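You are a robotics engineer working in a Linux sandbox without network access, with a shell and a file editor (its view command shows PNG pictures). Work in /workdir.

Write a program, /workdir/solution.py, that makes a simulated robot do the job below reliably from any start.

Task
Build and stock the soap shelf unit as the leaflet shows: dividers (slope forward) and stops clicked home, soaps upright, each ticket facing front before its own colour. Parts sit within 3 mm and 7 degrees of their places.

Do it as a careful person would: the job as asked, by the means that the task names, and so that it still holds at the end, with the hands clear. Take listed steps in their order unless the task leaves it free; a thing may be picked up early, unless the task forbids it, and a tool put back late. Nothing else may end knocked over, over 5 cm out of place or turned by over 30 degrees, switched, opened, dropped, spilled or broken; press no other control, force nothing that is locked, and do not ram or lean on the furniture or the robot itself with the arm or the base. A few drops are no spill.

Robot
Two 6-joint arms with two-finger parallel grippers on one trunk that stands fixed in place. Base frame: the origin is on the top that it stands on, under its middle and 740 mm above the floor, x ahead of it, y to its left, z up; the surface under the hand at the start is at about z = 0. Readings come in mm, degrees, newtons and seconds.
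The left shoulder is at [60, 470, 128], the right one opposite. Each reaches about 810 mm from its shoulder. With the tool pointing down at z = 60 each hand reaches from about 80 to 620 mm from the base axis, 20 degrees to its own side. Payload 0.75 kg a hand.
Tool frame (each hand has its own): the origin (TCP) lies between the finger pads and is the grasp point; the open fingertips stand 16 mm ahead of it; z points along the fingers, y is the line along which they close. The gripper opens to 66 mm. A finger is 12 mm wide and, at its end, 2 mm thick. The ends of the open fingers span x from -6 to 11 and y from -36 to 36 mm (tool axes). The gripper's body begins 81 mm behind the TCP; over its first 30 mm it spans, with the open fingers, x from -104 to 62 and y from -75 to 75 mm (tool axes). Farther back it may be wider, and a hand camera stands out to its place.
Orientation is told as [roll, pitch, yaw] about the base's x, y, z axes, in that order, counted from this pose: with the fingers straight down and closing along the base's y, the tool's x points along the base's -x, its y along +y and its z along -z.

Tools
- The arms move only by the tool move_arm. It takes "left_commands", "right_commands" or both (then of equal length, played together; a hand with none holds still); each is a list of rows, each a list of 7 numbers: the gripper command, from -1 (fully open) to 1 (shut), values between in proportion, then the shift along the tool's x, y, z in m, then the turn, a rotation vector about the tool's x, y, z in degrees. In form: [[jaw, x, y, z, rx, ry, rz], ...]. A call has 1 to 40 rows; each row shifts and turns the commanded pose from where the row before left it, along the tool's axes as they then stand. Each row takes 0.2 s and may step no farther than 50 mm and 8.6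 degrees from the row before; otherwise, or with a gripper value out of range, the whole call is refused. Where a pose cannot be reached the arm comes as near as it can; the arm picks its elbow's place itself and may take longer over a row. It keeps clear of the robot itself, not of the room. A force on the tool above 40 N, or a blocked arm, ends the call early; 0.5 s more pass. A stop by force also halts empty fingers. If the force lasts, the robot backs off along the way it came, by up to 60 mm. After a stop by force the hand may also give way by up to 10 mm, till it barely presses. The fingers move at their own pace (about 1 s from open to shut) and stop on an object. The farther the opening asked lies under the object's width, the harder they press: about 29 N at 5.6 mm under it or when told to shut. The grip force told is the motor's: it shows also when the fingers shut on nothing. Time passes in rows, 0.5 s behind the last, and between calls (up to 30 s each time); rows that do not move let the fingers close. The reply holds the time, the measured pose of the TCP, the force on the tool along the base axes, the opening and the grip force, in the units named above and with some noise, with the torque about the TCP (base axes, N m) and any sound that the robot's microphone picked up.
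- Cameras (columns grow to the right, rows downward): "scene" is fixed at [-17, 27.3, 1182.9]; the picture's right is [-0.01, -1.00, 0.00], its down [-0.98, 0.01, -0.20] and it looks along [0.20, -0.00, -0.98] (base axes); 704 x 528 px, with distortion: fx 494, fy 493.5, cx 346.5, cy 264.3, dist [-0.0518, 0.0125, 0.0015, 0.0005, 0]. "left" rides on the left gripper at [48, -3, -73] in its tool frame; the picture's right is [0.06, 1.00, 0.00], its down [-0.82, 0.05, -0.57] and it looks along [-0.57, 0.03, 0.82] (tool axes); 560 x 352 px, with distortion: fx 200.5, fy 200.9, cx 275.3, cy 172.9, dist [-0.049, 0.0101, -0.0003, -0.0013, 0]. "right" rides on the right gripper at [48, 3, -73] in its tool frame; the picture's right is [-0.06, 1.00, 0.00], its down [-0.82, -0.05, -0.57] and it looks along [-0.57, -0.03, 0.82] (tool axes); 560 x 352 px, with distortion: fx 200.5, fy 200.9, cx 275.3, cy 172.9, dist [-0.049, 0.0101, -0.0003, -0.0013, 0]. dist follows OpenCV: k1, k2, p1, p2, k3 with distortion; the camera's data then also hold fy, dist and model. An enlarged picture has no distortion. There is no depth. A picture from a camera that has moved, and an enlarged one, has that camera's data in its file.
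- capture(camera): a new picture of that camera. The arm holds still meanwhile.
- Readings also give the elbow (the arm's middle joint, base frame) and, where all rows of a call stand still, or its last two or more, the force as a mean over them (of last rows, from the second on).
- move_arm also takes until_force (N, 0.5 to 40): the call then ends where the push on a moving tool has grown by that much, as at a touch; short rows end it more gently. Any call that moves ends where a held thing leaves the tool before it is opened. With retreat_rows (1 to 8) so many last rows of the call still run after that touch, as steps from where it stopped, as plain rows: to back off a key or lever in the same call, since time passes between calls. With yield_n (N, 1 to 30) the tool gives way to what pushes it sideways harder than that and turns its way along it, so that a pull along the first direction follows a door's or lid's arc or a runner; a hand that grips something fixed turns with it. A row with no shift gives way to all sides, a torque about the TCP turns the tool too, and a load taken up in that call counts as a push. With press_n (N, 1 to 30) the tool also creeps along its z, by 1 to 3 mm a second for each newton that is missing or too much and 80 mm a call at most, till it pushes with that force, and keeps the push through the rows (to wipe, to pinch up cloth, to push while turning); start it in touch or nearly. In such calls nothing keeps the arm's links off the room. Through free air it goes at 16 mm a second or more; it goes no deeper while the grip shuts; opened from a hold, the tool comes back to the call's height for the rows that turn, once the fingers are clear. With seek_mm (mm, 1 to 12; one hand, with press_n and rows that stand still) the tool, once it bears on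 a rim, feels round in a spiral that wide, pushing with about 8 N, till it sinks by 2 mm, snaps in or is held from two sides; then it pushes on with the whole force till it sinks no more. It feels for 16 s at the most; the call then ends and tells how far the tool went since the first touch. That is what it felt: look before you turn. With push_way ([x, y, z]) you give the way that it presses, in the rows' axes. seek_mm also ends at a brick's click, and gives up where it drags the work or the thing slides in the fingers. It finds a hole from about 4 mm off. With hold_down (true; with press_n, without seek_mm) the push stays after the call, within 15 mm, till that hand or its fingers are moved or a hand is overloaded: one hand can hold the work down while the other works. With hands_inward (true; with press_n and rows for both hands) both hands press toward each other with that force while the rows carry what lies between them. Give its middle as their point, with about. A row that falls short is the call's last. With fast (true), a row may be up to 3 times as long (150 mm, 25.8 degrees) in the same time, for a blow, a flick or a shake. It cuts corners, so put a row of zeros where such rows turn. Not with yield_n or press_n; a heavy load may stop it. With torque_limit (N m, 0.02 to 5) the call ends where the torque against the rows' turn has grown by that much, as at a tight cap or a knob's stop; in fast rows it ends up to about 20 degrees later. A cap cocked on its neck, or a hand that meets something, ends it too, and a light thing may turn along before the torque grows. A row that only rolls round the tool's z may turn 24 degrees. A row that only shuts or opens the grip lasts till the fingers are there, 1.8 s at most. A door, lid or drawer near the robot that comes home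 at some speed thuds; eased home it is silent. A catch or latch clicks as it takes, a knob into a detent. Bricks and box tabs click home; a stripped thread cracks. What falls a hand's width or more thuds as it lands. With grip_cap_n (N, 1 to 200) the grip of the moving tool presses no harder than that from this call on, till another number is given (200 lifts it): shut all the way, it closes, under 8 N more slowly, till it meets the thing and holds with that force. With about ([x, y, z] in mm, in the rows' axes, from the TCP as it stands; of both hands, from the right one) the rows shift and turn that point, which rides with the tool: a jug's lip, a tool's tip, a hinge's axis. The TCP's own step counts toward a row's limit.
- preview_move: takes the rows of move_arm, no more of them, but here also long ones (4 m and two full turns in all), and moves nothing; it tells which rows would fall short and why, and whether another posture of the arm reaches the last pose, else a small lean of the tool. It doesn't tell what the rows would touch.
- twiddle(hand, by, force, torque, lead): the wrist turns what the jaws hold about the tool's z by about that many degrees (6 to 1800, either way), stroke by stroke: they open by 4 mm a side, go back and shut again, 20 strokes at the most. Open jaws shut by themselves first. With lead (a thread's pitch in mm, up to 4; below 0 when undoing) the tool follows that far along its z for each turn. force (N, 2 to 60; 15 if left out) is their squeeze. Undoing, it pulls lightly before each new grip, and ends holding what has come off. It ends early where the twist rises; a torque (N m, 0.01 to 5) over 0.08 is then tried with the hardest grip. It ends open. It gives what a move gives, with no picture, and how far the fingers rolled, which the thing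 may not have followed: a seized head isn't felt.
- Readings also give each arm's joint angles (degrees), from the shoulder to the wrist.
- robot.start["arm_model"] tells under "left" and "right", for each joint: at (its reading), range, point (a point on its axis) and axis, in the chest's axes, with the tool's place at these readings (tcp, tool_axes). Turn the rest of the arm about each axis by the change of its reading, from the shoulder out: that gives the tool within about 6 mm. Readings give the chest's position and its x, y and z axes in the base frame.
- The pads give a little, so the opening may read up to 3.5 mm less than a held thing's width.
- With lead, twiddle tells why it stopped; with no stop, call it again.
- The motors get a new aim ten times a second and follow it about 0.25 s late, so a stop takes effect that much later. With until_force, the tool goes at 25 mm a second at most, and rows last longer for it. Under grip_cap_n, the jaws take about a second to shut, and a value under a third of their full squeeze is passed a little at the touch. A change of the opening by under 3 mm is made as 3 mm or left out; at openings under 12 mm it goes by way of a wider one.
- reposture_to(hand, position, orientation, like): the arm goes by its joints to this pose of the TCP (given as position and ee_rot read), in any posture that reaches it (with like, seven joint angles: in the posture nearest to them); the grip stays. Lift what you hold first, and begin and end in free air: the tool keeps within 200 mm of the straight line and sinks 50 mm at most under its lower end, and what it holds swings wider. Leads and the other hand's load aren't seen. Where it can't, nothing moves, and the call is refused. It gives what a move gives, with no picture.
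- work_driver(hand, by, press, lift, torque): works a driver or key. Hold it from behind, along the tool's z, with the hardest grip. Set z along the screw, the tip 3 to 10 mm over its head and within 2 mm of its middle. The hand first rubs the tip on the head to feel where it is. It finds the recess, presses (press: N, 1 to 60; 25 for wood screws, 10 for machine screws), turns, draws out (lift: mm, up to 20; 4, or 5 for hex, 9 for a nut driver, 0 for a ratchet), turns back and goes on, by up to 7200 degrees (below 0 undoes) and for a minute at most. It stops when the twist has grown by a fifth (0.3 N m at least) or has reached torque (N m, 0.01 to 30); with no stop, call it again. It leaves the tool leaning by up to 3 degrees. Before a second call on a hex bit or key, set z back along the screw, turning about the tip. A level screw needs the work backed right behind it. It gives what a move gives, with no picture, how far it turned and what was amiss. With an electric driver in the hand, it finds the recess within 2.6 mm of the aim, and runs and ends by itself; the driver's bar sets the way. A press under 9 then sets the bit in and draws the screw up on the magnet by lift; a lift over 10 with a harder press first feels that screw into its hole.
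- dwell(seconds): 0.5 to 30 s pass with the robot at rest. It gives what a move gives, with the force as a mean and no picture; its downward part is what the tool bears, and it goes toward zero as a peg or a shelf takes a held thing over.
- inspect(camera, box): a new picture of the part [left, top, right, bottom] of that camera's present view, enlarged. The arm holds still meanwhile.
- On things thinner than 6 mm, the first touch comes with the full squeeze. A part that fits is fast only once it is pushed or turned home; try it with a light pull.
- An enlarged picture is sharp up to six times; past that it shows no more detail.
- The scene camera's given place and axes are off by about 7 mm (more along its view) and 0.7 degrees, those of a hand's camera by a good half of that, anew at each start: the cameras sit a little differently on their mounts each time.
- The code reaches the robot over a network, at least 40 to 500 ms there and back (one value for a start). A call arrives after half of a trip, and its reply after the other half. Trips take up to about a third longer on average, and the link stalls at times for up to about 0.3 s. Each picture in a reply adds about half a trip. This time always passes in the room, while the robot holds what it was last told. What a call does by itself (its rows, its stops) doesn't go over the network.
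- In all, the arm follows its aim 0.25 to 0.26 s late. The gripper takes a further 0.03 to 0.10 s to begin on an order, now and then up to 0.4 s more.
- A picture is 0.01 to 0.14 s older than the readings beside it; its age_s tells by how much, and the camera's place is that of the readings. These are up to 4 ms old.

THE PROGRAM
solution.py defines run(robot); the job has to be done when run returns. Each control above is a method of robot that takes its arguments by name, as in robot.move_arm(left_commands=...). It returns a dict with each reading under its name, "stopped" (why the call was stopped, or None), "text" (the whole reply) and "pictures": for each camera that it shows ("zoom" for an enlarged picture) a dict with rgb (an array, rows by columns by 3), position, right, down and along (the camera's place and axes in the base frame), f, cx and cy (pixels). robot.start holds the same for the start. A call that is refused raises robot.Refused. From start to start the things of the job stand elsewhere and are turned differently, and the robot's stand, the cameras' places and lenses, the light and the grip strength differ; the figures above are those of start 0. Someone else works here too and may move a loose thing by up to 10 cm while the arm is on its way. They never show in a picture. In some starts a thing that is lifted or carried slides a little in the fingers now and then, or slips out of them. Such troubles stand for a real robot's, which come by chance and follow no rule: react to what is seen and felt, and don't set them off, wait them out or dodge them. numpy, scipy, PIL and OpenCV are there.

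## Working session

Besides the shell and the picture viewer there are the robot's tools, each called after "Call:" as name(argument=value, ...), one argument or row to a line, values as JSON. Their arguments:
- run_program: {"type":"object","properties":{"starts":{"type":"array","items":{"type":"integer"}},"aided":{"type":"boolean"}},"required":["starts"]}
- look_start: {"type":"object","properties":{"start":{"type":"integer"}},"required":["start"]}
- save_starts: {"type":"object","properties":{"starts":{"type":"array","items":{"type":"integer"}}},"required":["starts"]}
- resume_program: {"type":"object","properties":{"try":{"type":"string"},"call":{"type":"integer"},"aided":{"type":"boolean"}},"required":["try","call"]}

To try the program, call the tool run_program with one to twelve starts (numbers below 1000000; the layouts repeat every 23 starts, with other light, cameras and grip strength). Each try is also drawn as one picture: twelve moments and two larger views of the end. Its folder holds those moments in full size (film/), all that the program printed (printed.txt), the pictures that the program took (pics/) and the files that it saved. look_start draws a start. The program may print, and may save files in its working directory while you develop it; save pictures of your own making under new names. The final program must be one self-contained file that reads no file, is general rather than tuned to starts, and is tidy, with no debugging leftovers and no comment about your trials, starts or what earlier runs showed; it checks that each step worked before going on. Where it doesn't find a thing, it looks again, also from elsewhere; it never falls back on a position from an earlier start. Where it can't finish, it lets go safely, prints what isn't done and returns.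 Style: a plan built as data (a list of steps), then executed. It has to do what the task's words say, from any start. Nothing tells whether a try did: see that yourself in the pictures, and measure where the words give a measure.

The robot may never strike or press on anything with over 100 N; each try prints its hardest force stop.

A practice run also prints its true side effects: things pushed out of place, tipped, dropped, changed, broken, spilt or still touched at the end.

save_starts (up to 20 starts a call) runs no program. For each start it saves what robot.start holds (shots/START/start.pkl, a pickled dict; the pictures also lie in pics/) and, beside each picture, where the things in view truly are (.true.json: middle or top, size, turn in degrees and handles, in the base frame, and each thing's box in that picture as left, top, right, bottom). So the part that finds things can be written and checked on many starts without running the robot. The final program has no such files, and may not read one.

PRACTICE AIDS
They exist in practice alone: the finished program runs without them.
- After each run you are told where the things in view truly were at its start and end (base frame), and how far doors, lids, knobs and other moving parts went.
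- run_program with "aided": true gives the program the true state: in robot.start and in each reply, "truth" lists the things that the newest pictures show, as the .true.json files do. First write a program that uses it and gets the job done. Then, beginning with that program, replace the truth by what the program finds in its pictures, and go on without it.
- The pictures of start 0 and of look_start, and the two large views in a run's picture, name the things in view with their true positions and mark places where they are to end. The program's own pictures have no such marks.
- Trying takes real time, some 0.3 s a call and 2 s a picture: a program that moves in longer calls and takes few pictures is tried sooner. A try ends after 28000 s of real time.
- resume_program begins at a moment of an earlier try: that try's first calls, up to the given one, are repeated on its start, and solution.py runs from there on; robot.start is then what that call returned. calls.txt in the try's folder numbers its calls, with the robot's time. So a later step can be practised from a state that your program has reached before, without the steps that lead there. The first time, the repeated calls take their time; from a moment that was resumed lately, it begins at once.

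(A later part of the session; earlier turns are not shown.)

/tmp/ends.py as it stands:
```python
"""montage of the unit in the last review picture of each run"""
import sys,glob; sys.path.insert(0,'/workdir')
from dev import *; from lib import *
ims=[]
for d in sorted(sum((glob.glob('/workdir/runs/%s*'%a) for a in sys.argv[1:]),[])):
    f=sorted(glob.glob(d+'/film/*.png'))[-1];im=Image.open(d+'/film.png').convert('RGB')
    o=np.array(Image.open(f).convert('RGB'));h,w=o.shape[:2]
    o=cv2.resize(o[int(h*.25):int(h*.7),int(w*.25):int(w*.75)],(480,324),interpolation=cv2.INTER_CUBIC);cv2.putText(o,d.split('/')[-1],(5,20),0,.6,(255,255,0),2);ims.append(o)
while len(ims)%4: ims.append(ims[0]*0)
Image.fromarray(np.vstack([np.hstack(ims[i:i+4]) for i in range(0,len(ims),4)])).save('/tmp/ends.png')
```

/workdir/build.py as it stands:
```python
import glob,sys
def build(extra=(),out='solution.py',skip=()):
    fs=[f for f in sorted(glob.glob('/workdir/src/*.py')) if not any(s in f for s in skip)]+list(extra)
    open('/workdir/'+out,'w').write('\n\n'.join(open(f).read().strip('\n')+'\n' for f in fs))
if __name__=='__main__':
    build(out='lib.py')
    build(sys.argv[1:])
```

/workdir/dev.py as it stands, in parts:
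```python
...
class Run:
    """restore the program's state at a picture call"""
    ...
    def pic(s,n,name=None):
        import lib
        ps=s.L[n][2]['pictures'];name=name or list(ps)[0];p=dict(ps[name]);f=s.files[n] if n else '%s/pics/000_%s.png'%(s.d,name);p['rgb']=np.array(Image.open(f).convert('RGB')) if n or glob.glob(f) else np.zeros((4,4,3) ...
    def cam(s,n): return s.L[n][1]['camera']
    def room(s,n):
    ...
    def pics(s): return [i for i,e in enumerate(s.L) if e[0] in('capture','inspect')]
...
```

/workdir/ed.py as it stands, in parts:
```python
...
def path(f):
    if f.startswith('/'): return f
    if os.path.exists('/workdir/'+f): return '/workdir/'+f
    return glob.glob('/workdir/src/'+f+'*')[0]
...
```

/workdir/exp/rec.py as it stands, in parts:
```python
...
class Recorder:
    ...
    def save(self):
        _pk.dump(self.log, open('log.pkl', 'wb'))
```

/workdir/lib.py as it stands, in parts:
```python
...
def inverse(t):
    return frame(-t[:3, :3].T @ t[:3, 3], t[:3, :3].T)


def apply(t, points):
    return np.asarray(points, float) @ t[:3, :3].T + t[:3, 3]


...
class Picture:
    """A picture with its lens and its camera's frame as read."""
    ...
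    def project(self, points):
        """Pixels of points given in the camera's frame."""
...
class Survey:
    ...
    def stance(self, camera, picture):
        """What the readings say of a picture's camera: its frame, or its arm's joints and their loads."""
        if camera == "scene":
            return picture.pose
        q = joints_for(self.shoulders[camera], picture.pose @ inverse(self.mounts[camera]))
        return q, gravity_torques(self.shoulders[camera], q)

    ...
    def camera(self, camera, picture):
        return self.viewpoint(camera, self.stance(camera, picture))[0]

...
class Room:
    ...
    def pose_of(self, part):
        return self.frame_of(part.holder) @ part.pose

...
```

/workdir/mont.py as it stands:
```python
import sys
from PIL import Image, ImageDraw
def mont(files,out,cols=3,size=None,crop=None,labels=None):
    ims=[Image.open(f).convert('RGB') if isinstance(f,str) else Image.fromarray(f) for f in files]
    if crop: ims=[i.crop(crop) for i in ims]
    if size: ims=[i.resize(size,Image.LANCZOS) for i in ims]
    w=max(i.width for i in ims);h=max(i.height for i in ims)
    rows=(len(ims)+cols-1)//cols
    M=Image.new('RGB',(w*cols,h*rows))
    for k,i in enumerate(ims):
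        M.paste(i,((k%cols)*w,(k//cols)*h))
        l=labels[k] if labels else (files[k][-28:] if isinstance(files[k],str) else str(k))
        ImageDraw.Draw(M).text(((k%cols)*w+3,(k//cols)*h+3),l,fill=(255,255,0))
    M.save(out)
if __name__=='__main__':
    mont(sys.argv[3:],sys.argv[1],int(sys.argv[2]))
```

```bash
cd /workdir && for d in runs/032_*; do echo "$d snaps $(grep -c 'snap' $d/log.txt) pops $(grep -c 'pop' $d/log.txt) failed seats $(grep -c 'seat False' $d/log.txt) nudges $(grep -c 'HOP.* base .*-> base.* 54/' $d/log.txt)"; grep "TROUBLE\|LOSE\|SEEK\|LAY DOWN\|NOT SHOWN\|thud\|NO SIDE" $d/log.txt | cut -c1-140; done; python3 /tmp/ends.py 032
```

```text
runs/032_start80 snaps 10 pops 0 failed seats 0 nudges 0
runs/032_start81 snaps 10 pops 0 failed seats 6 nudges 0
runs/032_start82 snaps 10 pops 0 failed seats 5 nudges 0
 651   961 NOT SHOWN 0.29 0.67
 651   961 LOSE Sorange table [ 313.9 -266.9    0. ]
 652   961 TROUBLE take a soap is not where it was
runs/032_start83 snaps 10 pops 0 failed seats 9 nudges 1
 403   589 TROUBLE carry_out a front stop does not go into its place
runs/032_start84 snaps 10 pops 0 failed seats 0 nudges 0
runs/032_start85 snaps 10 pops 0 failed seats 0 nudges 0
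runs/032_start86 snaps 10 pops 0 failed seats 1 nudges 0
runs/032_start87 snaps 10 pops 0 failed seats 2 nudges 2
runs/032_start88 snaps 10 pops 0 failed seats 5 nudges 0
 297   473 TROUBLE carry_out a front stop has swivelled in the fingers
runs/032_start92 snaps 10 pops 0 failed seats 3 nudges 1
runs/032_start93 snaps 10 pops 0 failed seats 0 nudges 0
runs/032_start94 snaps 10 pops 0 failed seats 1 nudges 0
```

View /tmp/ends.png

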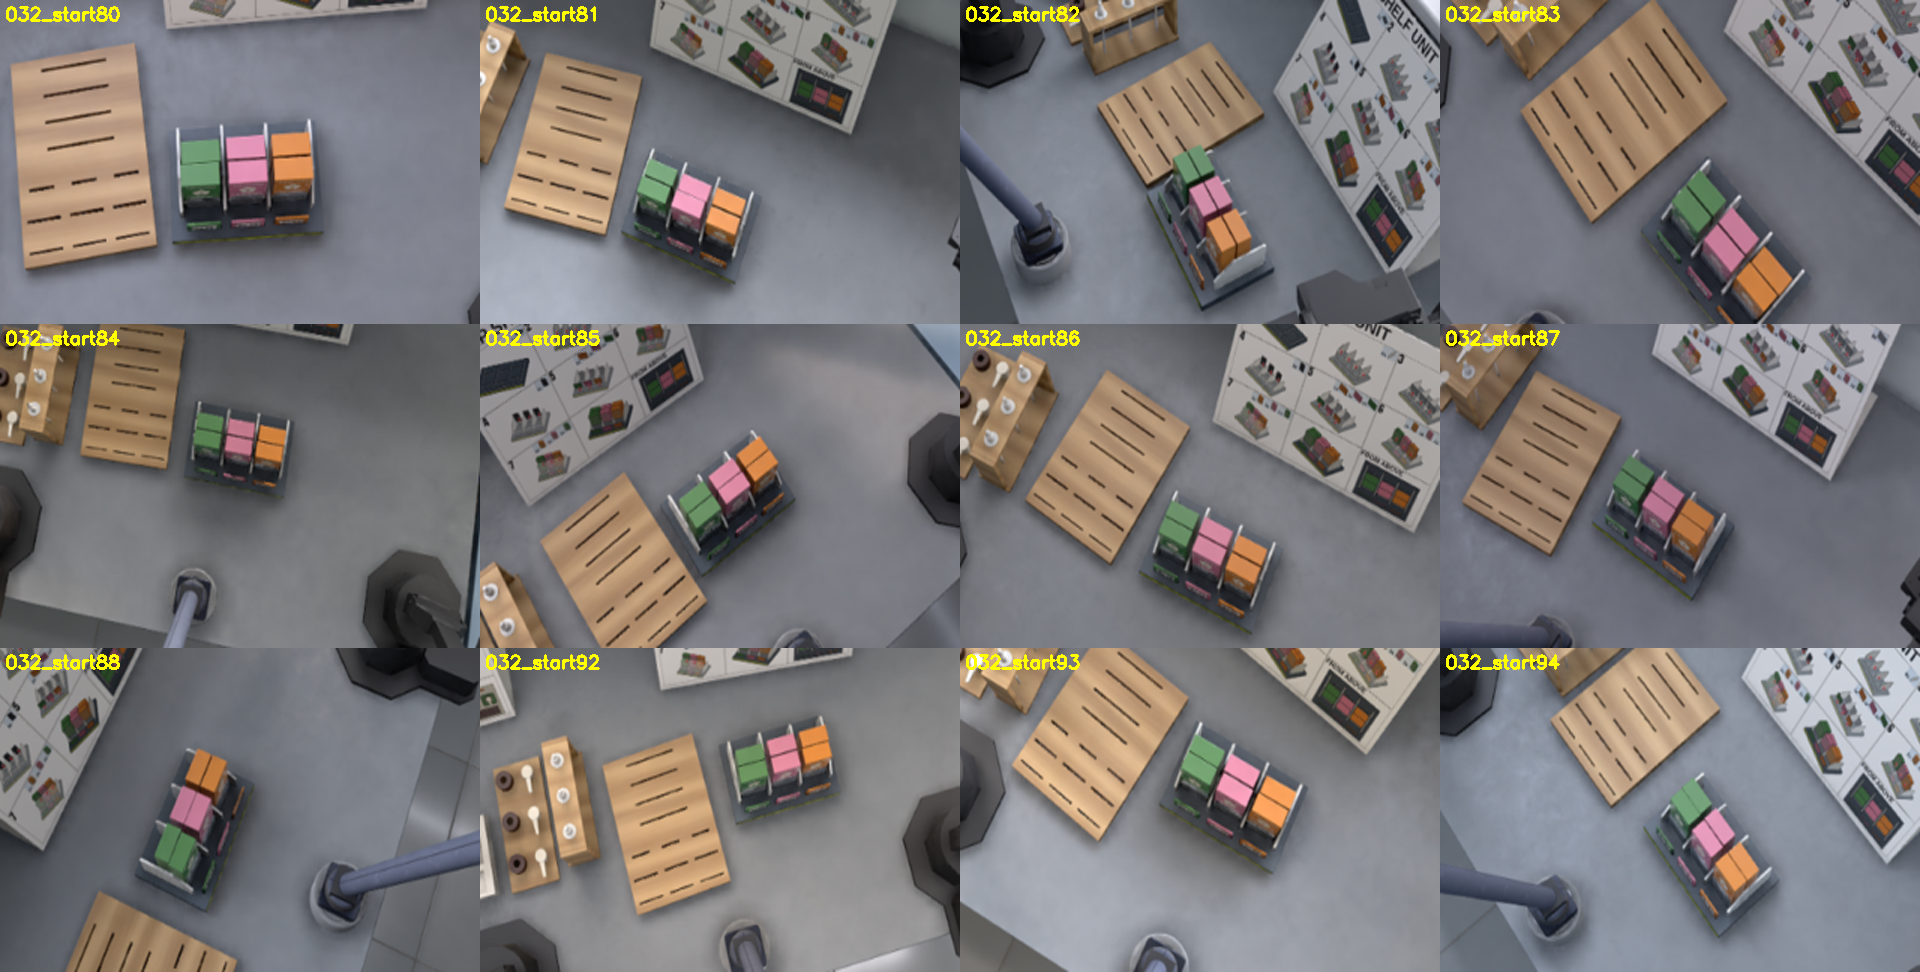

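```bash
cd /workdir && awk '$1>=285 && $1<=470' runs/032_start83/log.txt | grep "HOP\|ONWARD\|seat\|ACROSS\|held\|height\|TROUBLE\|settle\|!!\|STEP" | cut -c1-135 | head -75; echo; grep "HOP\|seat False\|ACROSS" runs/032_start81/log.txt | grep -B1 -A1 "seat False" | cut -c1-120 | head -30
```

```text
 286   428   height 2.51 -> 2.52
 288   430   !! None snap []
 289   430   seat True (0, 0) -1.19
 291   433 STEP END pink lane's front stop
 291   433 STEP green lane's front stop
 292   433 HOP left rack [40. 64.] -> rack [ 40. -64.] 4/14/-10 yaw -90 18.05
 298   448   settle 1 [-2.3  0.1 -0.1 -0.3  0.1 -0.1] -> [-1.4 -1.4 -0.3 -0.5 -0.5 -0.2]
 301   450   settle 1 [-1.9 -0.3 -0.8 -0.2  0.1 -0.4] -> [-0.2 -0.9 -0.2 -0.3 -0.3  0. ]
 305   455   held [ 0.  -1.2 -0.1 -0.3  0.   0. ]
 311   464   settle 2 [ 0.  -1.9 -2.9  0.2  0.   0.1] -> [ 0.  -1.4  0.3  0.2 -0.2  0. ]
 314   466   height 8.24 -> 8.16
 315   467   seat False (0, 0) 8.37
 322   476   ACROSS front stop [0. 0. 0. 0. 0. 0.] 
 328   486   settle 2 [-1.5  0.7 -0.8  0.3  0.   0.1] -> [ 0.4 -0.9 -0.8  0.  -0.6  0. ]
 331   488   height 7.88 -> 8.16
 332   489   seat False (0, 0) 7.83
 339   498   ACROSS front stop [0. 0. 0. 0. 0. 0.] 
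 344   508   settle 1 [-2.3  0.3 -1.4  0.2  0.1  0.1] -> [ 0.3 -0.2  1.2  0.  -0.5 -0.2]
 347   510   height 8.12 -> 8.14
 348   511   seat False (0, 2) 8.20
 355   520   ACROSS front stop [0. 0. 0. 0. 0. 0.] 
 360   529   settle 1 [-1.6  1.3 -2.1  0.3  0.4  0.1] -> [-0.2 -0.1 -1.9  0.1 -0.1  0. ]
 363   531   height 7.69 -> 7.87
 364   532   seat False (0, -2) 7.64
 371   541   ACROSS front stop [0. 0. 0. 0. 0. 0.] 
 376   550   settle 1 [-3.6  1.4 -1.2  0.1  0.3 -0.2] -> [-0.4  0.  -1.3 -0.2 -0.5  0. ]
 379   553   height 8.24 -> 8.07
 380   554   seat False (1.5, 0) 8.06
 387   562   ACROSS front stop [0. 0. 0. 0. 0. 0.] 
 391   571   settle 0 [ 1.  -1.1 -0.7  0.   0.   0. ] -> [ 1.  -1.1 -0.7  0.   0.   0. ]
 394   573   height 8.23 -> 8.06
 395   574   seat False (-1.5, 0) 8.27
 402   583   ACROSS front stop [0. 0. 0. 0. 0. 0.] 
 403   589 TROUBLE carry_out a front stop does not go into its place
 410   596 ONWARD left -> rack [40.  0.]
 415   607   settle 1 [-2.3 -0.6 -1.3  0.   0.  -0.2] -> [-0.7 -0.1 -0.7  0.  -0.1 -0.1]
 417   609   height 2.73 -> 2.68
 418   610   seat True (0, 0) 2.46
 421   613 HOP left rack [40.  0.] -> base [-28.  64.] 4/14/5 yaw -90 7.19
 426   619   settle 1 [-1.5 -2.1 -1.1 -0.2  0.1  0.2] -> [-0.6 -1.7 -0.4  0.  -0.2  0.2]
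 428   621   settle 0 [-0.8 -0.3 -0.4  0.  -0.1  0. ] -> [-0.8 -0.3 -0.4  0.  -0.1  0. ]
 432   625   held [ 0.  -0.3  0.   0.1  0.   0. ]
 436   632   settle 0 [-1.  -0.7 -1.9  0.   0.1  0.3] -> [-1.  -0.7 -1.9  0.   0.1  0.3]
 438   635   !! None snap []
 439   636   seat True (0, 0) 0.41
 441   639 STEP END green lane's front stop
 441   639 STEP orange lane's back stop
 442   639 HOP right rack [ 80. -64.] -> base [ 33.2 -64. ] 4/14/16 yaw 90 1.21
 447   656   settle 0 [ 1.1  1.   1.3  0.4 -0.3  0. ] -> [ 1.1  1.   1.3  0.4 -0.3  0. ]
 449   657   settle 0 [ 0.5  0.3  1.   0.4  0.  -0.3] -> [ 0.5  0.3  1.   0.4  0.  -0.3]
 453   662   held [0.  1.4 0.8 0.3 0.  0. ]
 458   671   settle 1 [-1.3 -1.1 -1.2  0.2  0.   0.2] -> [ 0.6  0.  -0.5  0.3 -0.2  0.3]
 461   674   height 1.29 -> 0.87
 463   676   !! None snap []
 464   676   seat True (0, 0) -0.06
 466   680 STEP END orange lane's back stop
 466   680 STEP pink lane's back stop
 467   680 HOP right rack [80.  0.] -> base [33.2  0. ] 4/14/32 yaw 90 5.70

 446   722 HOP left rack [0. 0.] -> base [-57.1  64. ] 3/14/-0 yaw -90 0.03
 465   752   seat False (0, 0) 7.80
 472   762   ACROSS ticket [0. 0. 0. 0. 0. 0.] 
 481   778   seat False (0, 0) 7.96
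 488   788   ACROSS ticket [0. 0. 0. 0. 0. 0.] 
 498   805   seat False (0, 2) 8.30
 505   814   ACROSS ticket [0. 0. 0. 0. 0. 0.] 
 513   829   seat False (0, -2) 8.43
 520   838   ACROSS ticket [0. 0. 0. 0. 0. 0.] 
 529   854   seat False (1.5, 0) 8.95
 536   864   ACROSS ticket [0. 0. 0. 0. 0. 0.] 
--
 703  1160 HOP right table [ 246.7 -332.1] -> base [16.7  0. ] 54/6/-0 yaw 0 4.23
 723  1190   seat False (0, 0) 51.05
```

```bash
cd /workdir && awk '$1>=446 && $1<=548' runs/032_start81/log.txt | grep -v "side ticket\|travel" | grep "held\|jaw\|settle\|go \|push\|seat\|height" | cut -c1-125 | head -48; awk '$1>=305 && $1<=322' runs/032_start83/log.txt | cut -c1-125; cat > /tmp/v9.py <<'EOF'
import sys;sys.path.insert(0,'/workdir')
from dev import *;import lib
ims=[]
for run,ns in (('032_start81',(464,470)),('032_start83',(314,320))):
    r=Run(run)
    for n in ns:
        n=min(r.pics(),key=lambda k:abs(k-n));p=lib.Picture(r.pic(n));R=r.room(n);cam=r.cam(n)
        part=next(q for q in R.parts if q.holder in lib.SIDES)
        for a in R.arms.values():
            if a.side==cam: a.q=R.survey.stance(cam,p)[0]
        pose=lib.inverse(R.survey.camera(cam,p))@R.pose_of(part)
        im=p.rgb.astype(float);im=np.clip(im*150/np.percentile(im,80),0,255).astype(np.uint8)
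        c=p.project(lib.apply(pose,part.shape.solids[0].corners));m=c.mean(0);h=max(np.ptp(c,axis=0).max()*0.8,40);s=250/h
        M=np.array([[s,0,250-s*m[0]],[0,s,250-s*m[1]]]);im=cv2.warpAffine(im,M,(500,500),flags=cv2.INTER_CUBIC)
        for u in c: cv2.circle(im,tuple(int(v) for v in M@np.r_[u,1]),2,(255,0,0),-1)
        cv2.putText(im,f'{run} {n} {cam}',(5,15),0,0.5,(255,255,0));ims.append(im)
Image.fromarray(np.hstack(ims)).save('/tmp/v9.png')
EOF
python3 /tmp/v9.py
```

```text
 449   731   go [ 0.6 -0.7 -0.3  0.  -0.2  0.3]
 450   731   settle 0 [ 1.  -0.9  1.2 -0.1 -0.3  0.1] -> [ 1.  -0.9  1.2 -0.1 -0.3  0.1]
 451   733   go [ 1.1 -1.6  0.2  0.  -0.3  0. ]
 453   735   settle 1 [ 1.2 -1.9  0.5 -0.1 -0.3  0. ] -> [-0.1 -1.   1.4  0.3 -0.1  0.1]
 456   738   jaw 0 1.90 31.00 [ 0.2 -0.2  0.1  0.   0.   0. ]
 457   740   go [ 0.5 -1.2  2.3 -0.3 -0.3  0.1]
 457   740   held [ 0.  -0.6  1.4  0.4  0.   0. ]
 460   747   go [-1.2  0.9 -1.8  0.3 -0.1  0.1]
 461   747   settle 0 [-0.9  0.3 -0.7  0.2  0.   0.1] -> [-0.9  0.3 -0.7  0.2  0.   0.1]
 462   750   go [-0.5  1.3 -5.4  0.5  0.  -0.1]
 463   751   push 5 [0.2 0.  0.2 0.  0.  0. ] [ 0.4 -3.9 11.6]
 464   751   height 7.70 -> 7.72
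 465   752   seat False (0, 0) 7.80
 466   754   go [ 1.  -2.1  5.3 -0.5 -0.3  0.1]
 467   756   go [ 0.9 -2.3  5.6 -0.7 -0.2 -0.1]
 475   772   go [ 1.1  1.6 -0.6  0.2  0.1  0.2]
 477   774   settle 1 [ 1.4  1.2  0.2 -0.2  0.   0.3] -> [ 0.1  0.2  0.1 -0.3  0.3 -0.2]
 478   775   go [-0.5  0.7 -6.   0.1  0.   0. ]
 479   776   push 5 [ 0.2 -0.1  0.1  0.  -0.1  0. ] [-0.4  0.1  8.6]
 480   776   height 8.40 -> 7.94
 481   778   seat False (0, 0) 7.96
 482   780   go [ 0.2 -1.6  2.5 -0.2  0.1  0. ]
 483   781   go [ 0.  -1.6  2.6 -0.4 -0.1 -0.1]
 491   797   go [-1.9  0.8 -2.4  0.3  0.   0. ]
 494   800   settle 2 [-1.4  0.7 -1.9  0.3  0.  -0.1] -> [-0.6  0.4 -1.   0.3 -0.4  0. ]
 495   802   go [-0.9 -0.1 -5.9  0.5  0.1 -0.1]
 496   803   push 5 [ 0.  -0.1  0.   0.  -0.1  0. ] [  4.2 -16.7  15.5]
 497   803   height 8.36 -> 8.21
 498   805   seat False (0, 2) 8.30
 499   806   go [-0.3 -1.3  2.6 -0.2 -0.1 -0.1]
 500   808   go [ 0.2 -2.   2.8 -0.4 -0.1  0. ]
 508   824   go [-0.1  0.  -1.   0.2  0.1  0. ]
 509   824   settle 0 [-0.1 -0.1 -0.6  0.   0.1 -0.1] -> [-0.1 -0.1 -0.6  0.   0.1 -0.1]
 510   826   go [-0.5  0.  -6.6  0.1  0.2 -0.1]
 511   827   push 5 [0.3 0.  0.4 0.  0.  0. ] [0.3 0.1 7.4]
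 512   827   height 8.72 -> 8.42
 513   829   seat False (0, -2) 8.43
 514   830   go [-0.8 -0.8  4.  -0.4  0.1  0. ]
 515   832   go [-0.7 -1.1  2.9 -0.6  0.  -0.1]
 523   848   go [-1.2  1.2 -1.7  0.3  0.   0. ]
 525   850   settle 1 [-1.3  0.9 -1.3  0.1  0.  -0.1] -> [-0.9 -0.3 -1.2 -0.2 -0.2  0. ]
 526   851   go [-0.9  1.  -6.7  0.7  0.2 -0.2]
 527   853   push 5 [ 0.  -0.1  0.1  0.   0.   0. ] [ 4.2 -9.7 12.6]
 528   853   height 9.12 -> 8.73
 529   854   seat False (1.5, 0) 8.95
 530   856   go [ 0.6 -0.8  2.2 -0.1 -0.1  0. ]
 531   857   go [ 0.4 -0.7  2.5 -0.3 -0.2  0.1]
 539   873   go [ 1.1  0.8 -3.4  0.5  0.2  0. ]
 305   455   go [ 0.4 -2.3  3.2 -0.3 -0.1 -0.2]
 305   455   held [ 0.  -1.2 -0.1 -0.3  0.   0. ]
 306   459   travel [0.2 1.4 0.  0.3 0.1 0. ]
 307   459   fit left rack [-1.3  0.9  0.6  0.   0.  -0.1] 442 0.88
 308   462   go [ 0.7 -1.5 -2.7  0.1  0.   0. ]
 309   462   fit left rack [-0.2 -0.3  0.3  0.1  0.   0. ] 300 0.86
 311   464   settle 2 [ 0.  -1.9 -2.9  0.2  0.   0.1] -> [ 0.  -1.4  0.3  0.2 -0.2  0. ]
 312   465   go [-0.9 -0.2 -6.2  0.3  0.2 -0.3]
 313   466   push 5 [0. 0. 0. 0. 0. 0.] [ 1.5 -4.5 13.5]
 314   466   fit left rack [-0.3 -0.3  0.3  0.   0.   0. ] 254 0.83
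 314   466   height 8.24 -> 8.16
 315   467   seat False (0, 0) 8.37
 316   468   go [ 0.6 -1.5  2.8 -0.6 -0.1 -0.2]
 317   470   go [-0.2 -2.4  4.5 -0.6 -0.4  0. ]
 320   476   fit left rack [-0.1  0.   0.3  0.   0.1  0. ] 426 0.90
 322   476   fit right rack [-2.5 -0.8  1.   0.2  0.1  0.4] 914 0.95
 322   476    side front stop [-0.4  0.3  1.   0.3  0.1  0. ] 58 0.62 0.62 
 322   476    side front stop [ 0.1 -1.3  1.9 -1.5 -0.1  0. ] 51 0.57 0.55 
 322   476    side front stop [ 0.  -0.7  3.9 -0.6  0.   0. ] 6 0.07 0.07 
 322   476    side front stop [ 0.2  4.9  0.3 -4.9  0.   0. ] 21 0.24 0.36 
 322   476    side front stop [ 0.   0.3 -0.8  0.   0.   0. ] 5 0.04 0.04 
 322   476    side front stop [ 0.1  1.2 -4.2 -0.9  0.   0. ] 12 0.13 0.11 
 322   476   ACROSS front stop [0. 0. 0. 0. 0. 0.] 
```

View /tmp/v9.png

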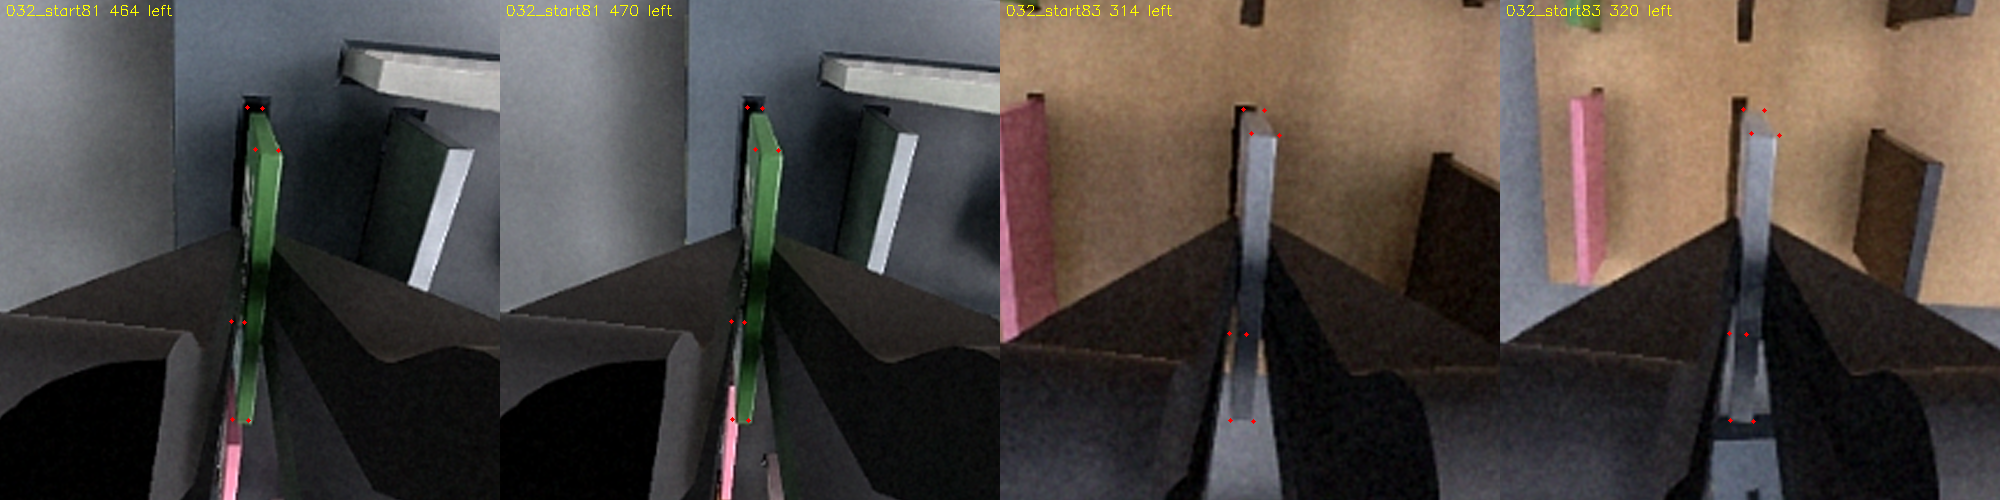

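```bash
cd /workdir && cat runs/029_*/log.txt runs/032_*/log.txt | python3 -c "
import sys,re,collections
C=collections.Counter();soap=False;k=0
for l in sys.stdin:
    if 'STEP' in l: soap='soap' in l
    if 'HOP' in l or 'ONWARD' in l: k=0
    m=re.search(r'seat (\w+) (\(.*\))',l)
    if m and not soap: C[k,m[2],m[1]]+=1;k+=1
for k in sorted(C): print(k,C[k])"
```

```text
(0, '(0, 0)', 'False') 25
(0, '(0, 0)', 'True') 371
(1, '(0, 0)', 'False') 7
(1, '(0, 0)', 'True') 18
(2, '(0, 2)', 'False') 6
(2, '(0, 2)', 'True') 1
(3, '(0, -2)', 'False') 4
(3, '(0, -2)', 'True') 2
(4, '(1.5, 0)', 'False') 2
(4, '(1.5, 0)', 'True') 1
(5, '(-1.5, 0)', 'False') 1
(5, '(-1.5, 0)', 'True') 1
```

```bash
cd /workdir && python3 build.py && python3 -c "import solution" && cp solution.py /tmp/solution_final.py && md5sum solution.py && grep -n "open(\|pickle\|truth\|print(\|say(" solution.py; grep -n "#" solution.py | grep -v "# ------" | cut -c1-150; sed -n 1,20p solution.py; tail -16 solution.py
```

```text
beb736215512a4ec77ad7d192dacec4e  solution.py
2190:        print(f"Stopped early: {trouble}.")
2196:    print(f"Not done: {', '.join(undone)}." if undone else "The unit is built and stocked.")
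250:# Rough tones (log brightness against the table, warm, green) of each material's top and side.
374:# The base's frame lies on the table under its middle, x toward its back, y to the left.
386:# The rack's frame lies on the table under its middle ticket, x toward the dividers.
398:# The hand in the tool's frame: one finger with the grip shut, and the body behind the fingers.
783:# A soap stands, lies on its face or lies on its side.
915:    # Each joint's lead in degrees: for its way, for its way times its load, for its load, and a constant.
1546:    # Leaned away from its camera, the hand sees no side of what it holds.
1997:# The slots fill from the right, so that a free one is left in which a part can change hands.
1998:# The middle soaps come last, so that only they have to be gripped between neighbours.
"""Builds and stocks the soap shelf unit.

PLAN lists the leaflet's steps as data and Job works through them. For each step the planner chooses a hand, a grip
and, where one hand does not reach both the part and its place, a halt in between. The arms are soft and their readings
are off, so every grip and every insertion is led by fitting the known shapes of the things to a hand camera's picture.
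"""
import collections
import contextlib
import functools
import itertools
import math
from dataclasses import dataclass, replace

import cv2
import numpy as np
from scipy.spatial import ConvexHull
from scipy.spatial.transform import Rotation


# ---------------------------------------------------------------- geometry (mm, degrees)


def run(robot):
    job = Job(robot)
    try:
        job.persist(job.prepare)
        job.work_through(PLAN, job.AIMED)
        job.put_right(PLAN)
    except Trouble as trouble:
        print(f"Stopped early: {trouble}.")
    for _ in range(3):
        with contextlib.suppress(Trouble):
            job.finish()
            break
    undone = [step.name for step in PLAN if not job.done(step, job.ALLOWED)]
    print(f"Not done: {', '.join(undone)}." if undone else "The unit is built and stocked.")
```

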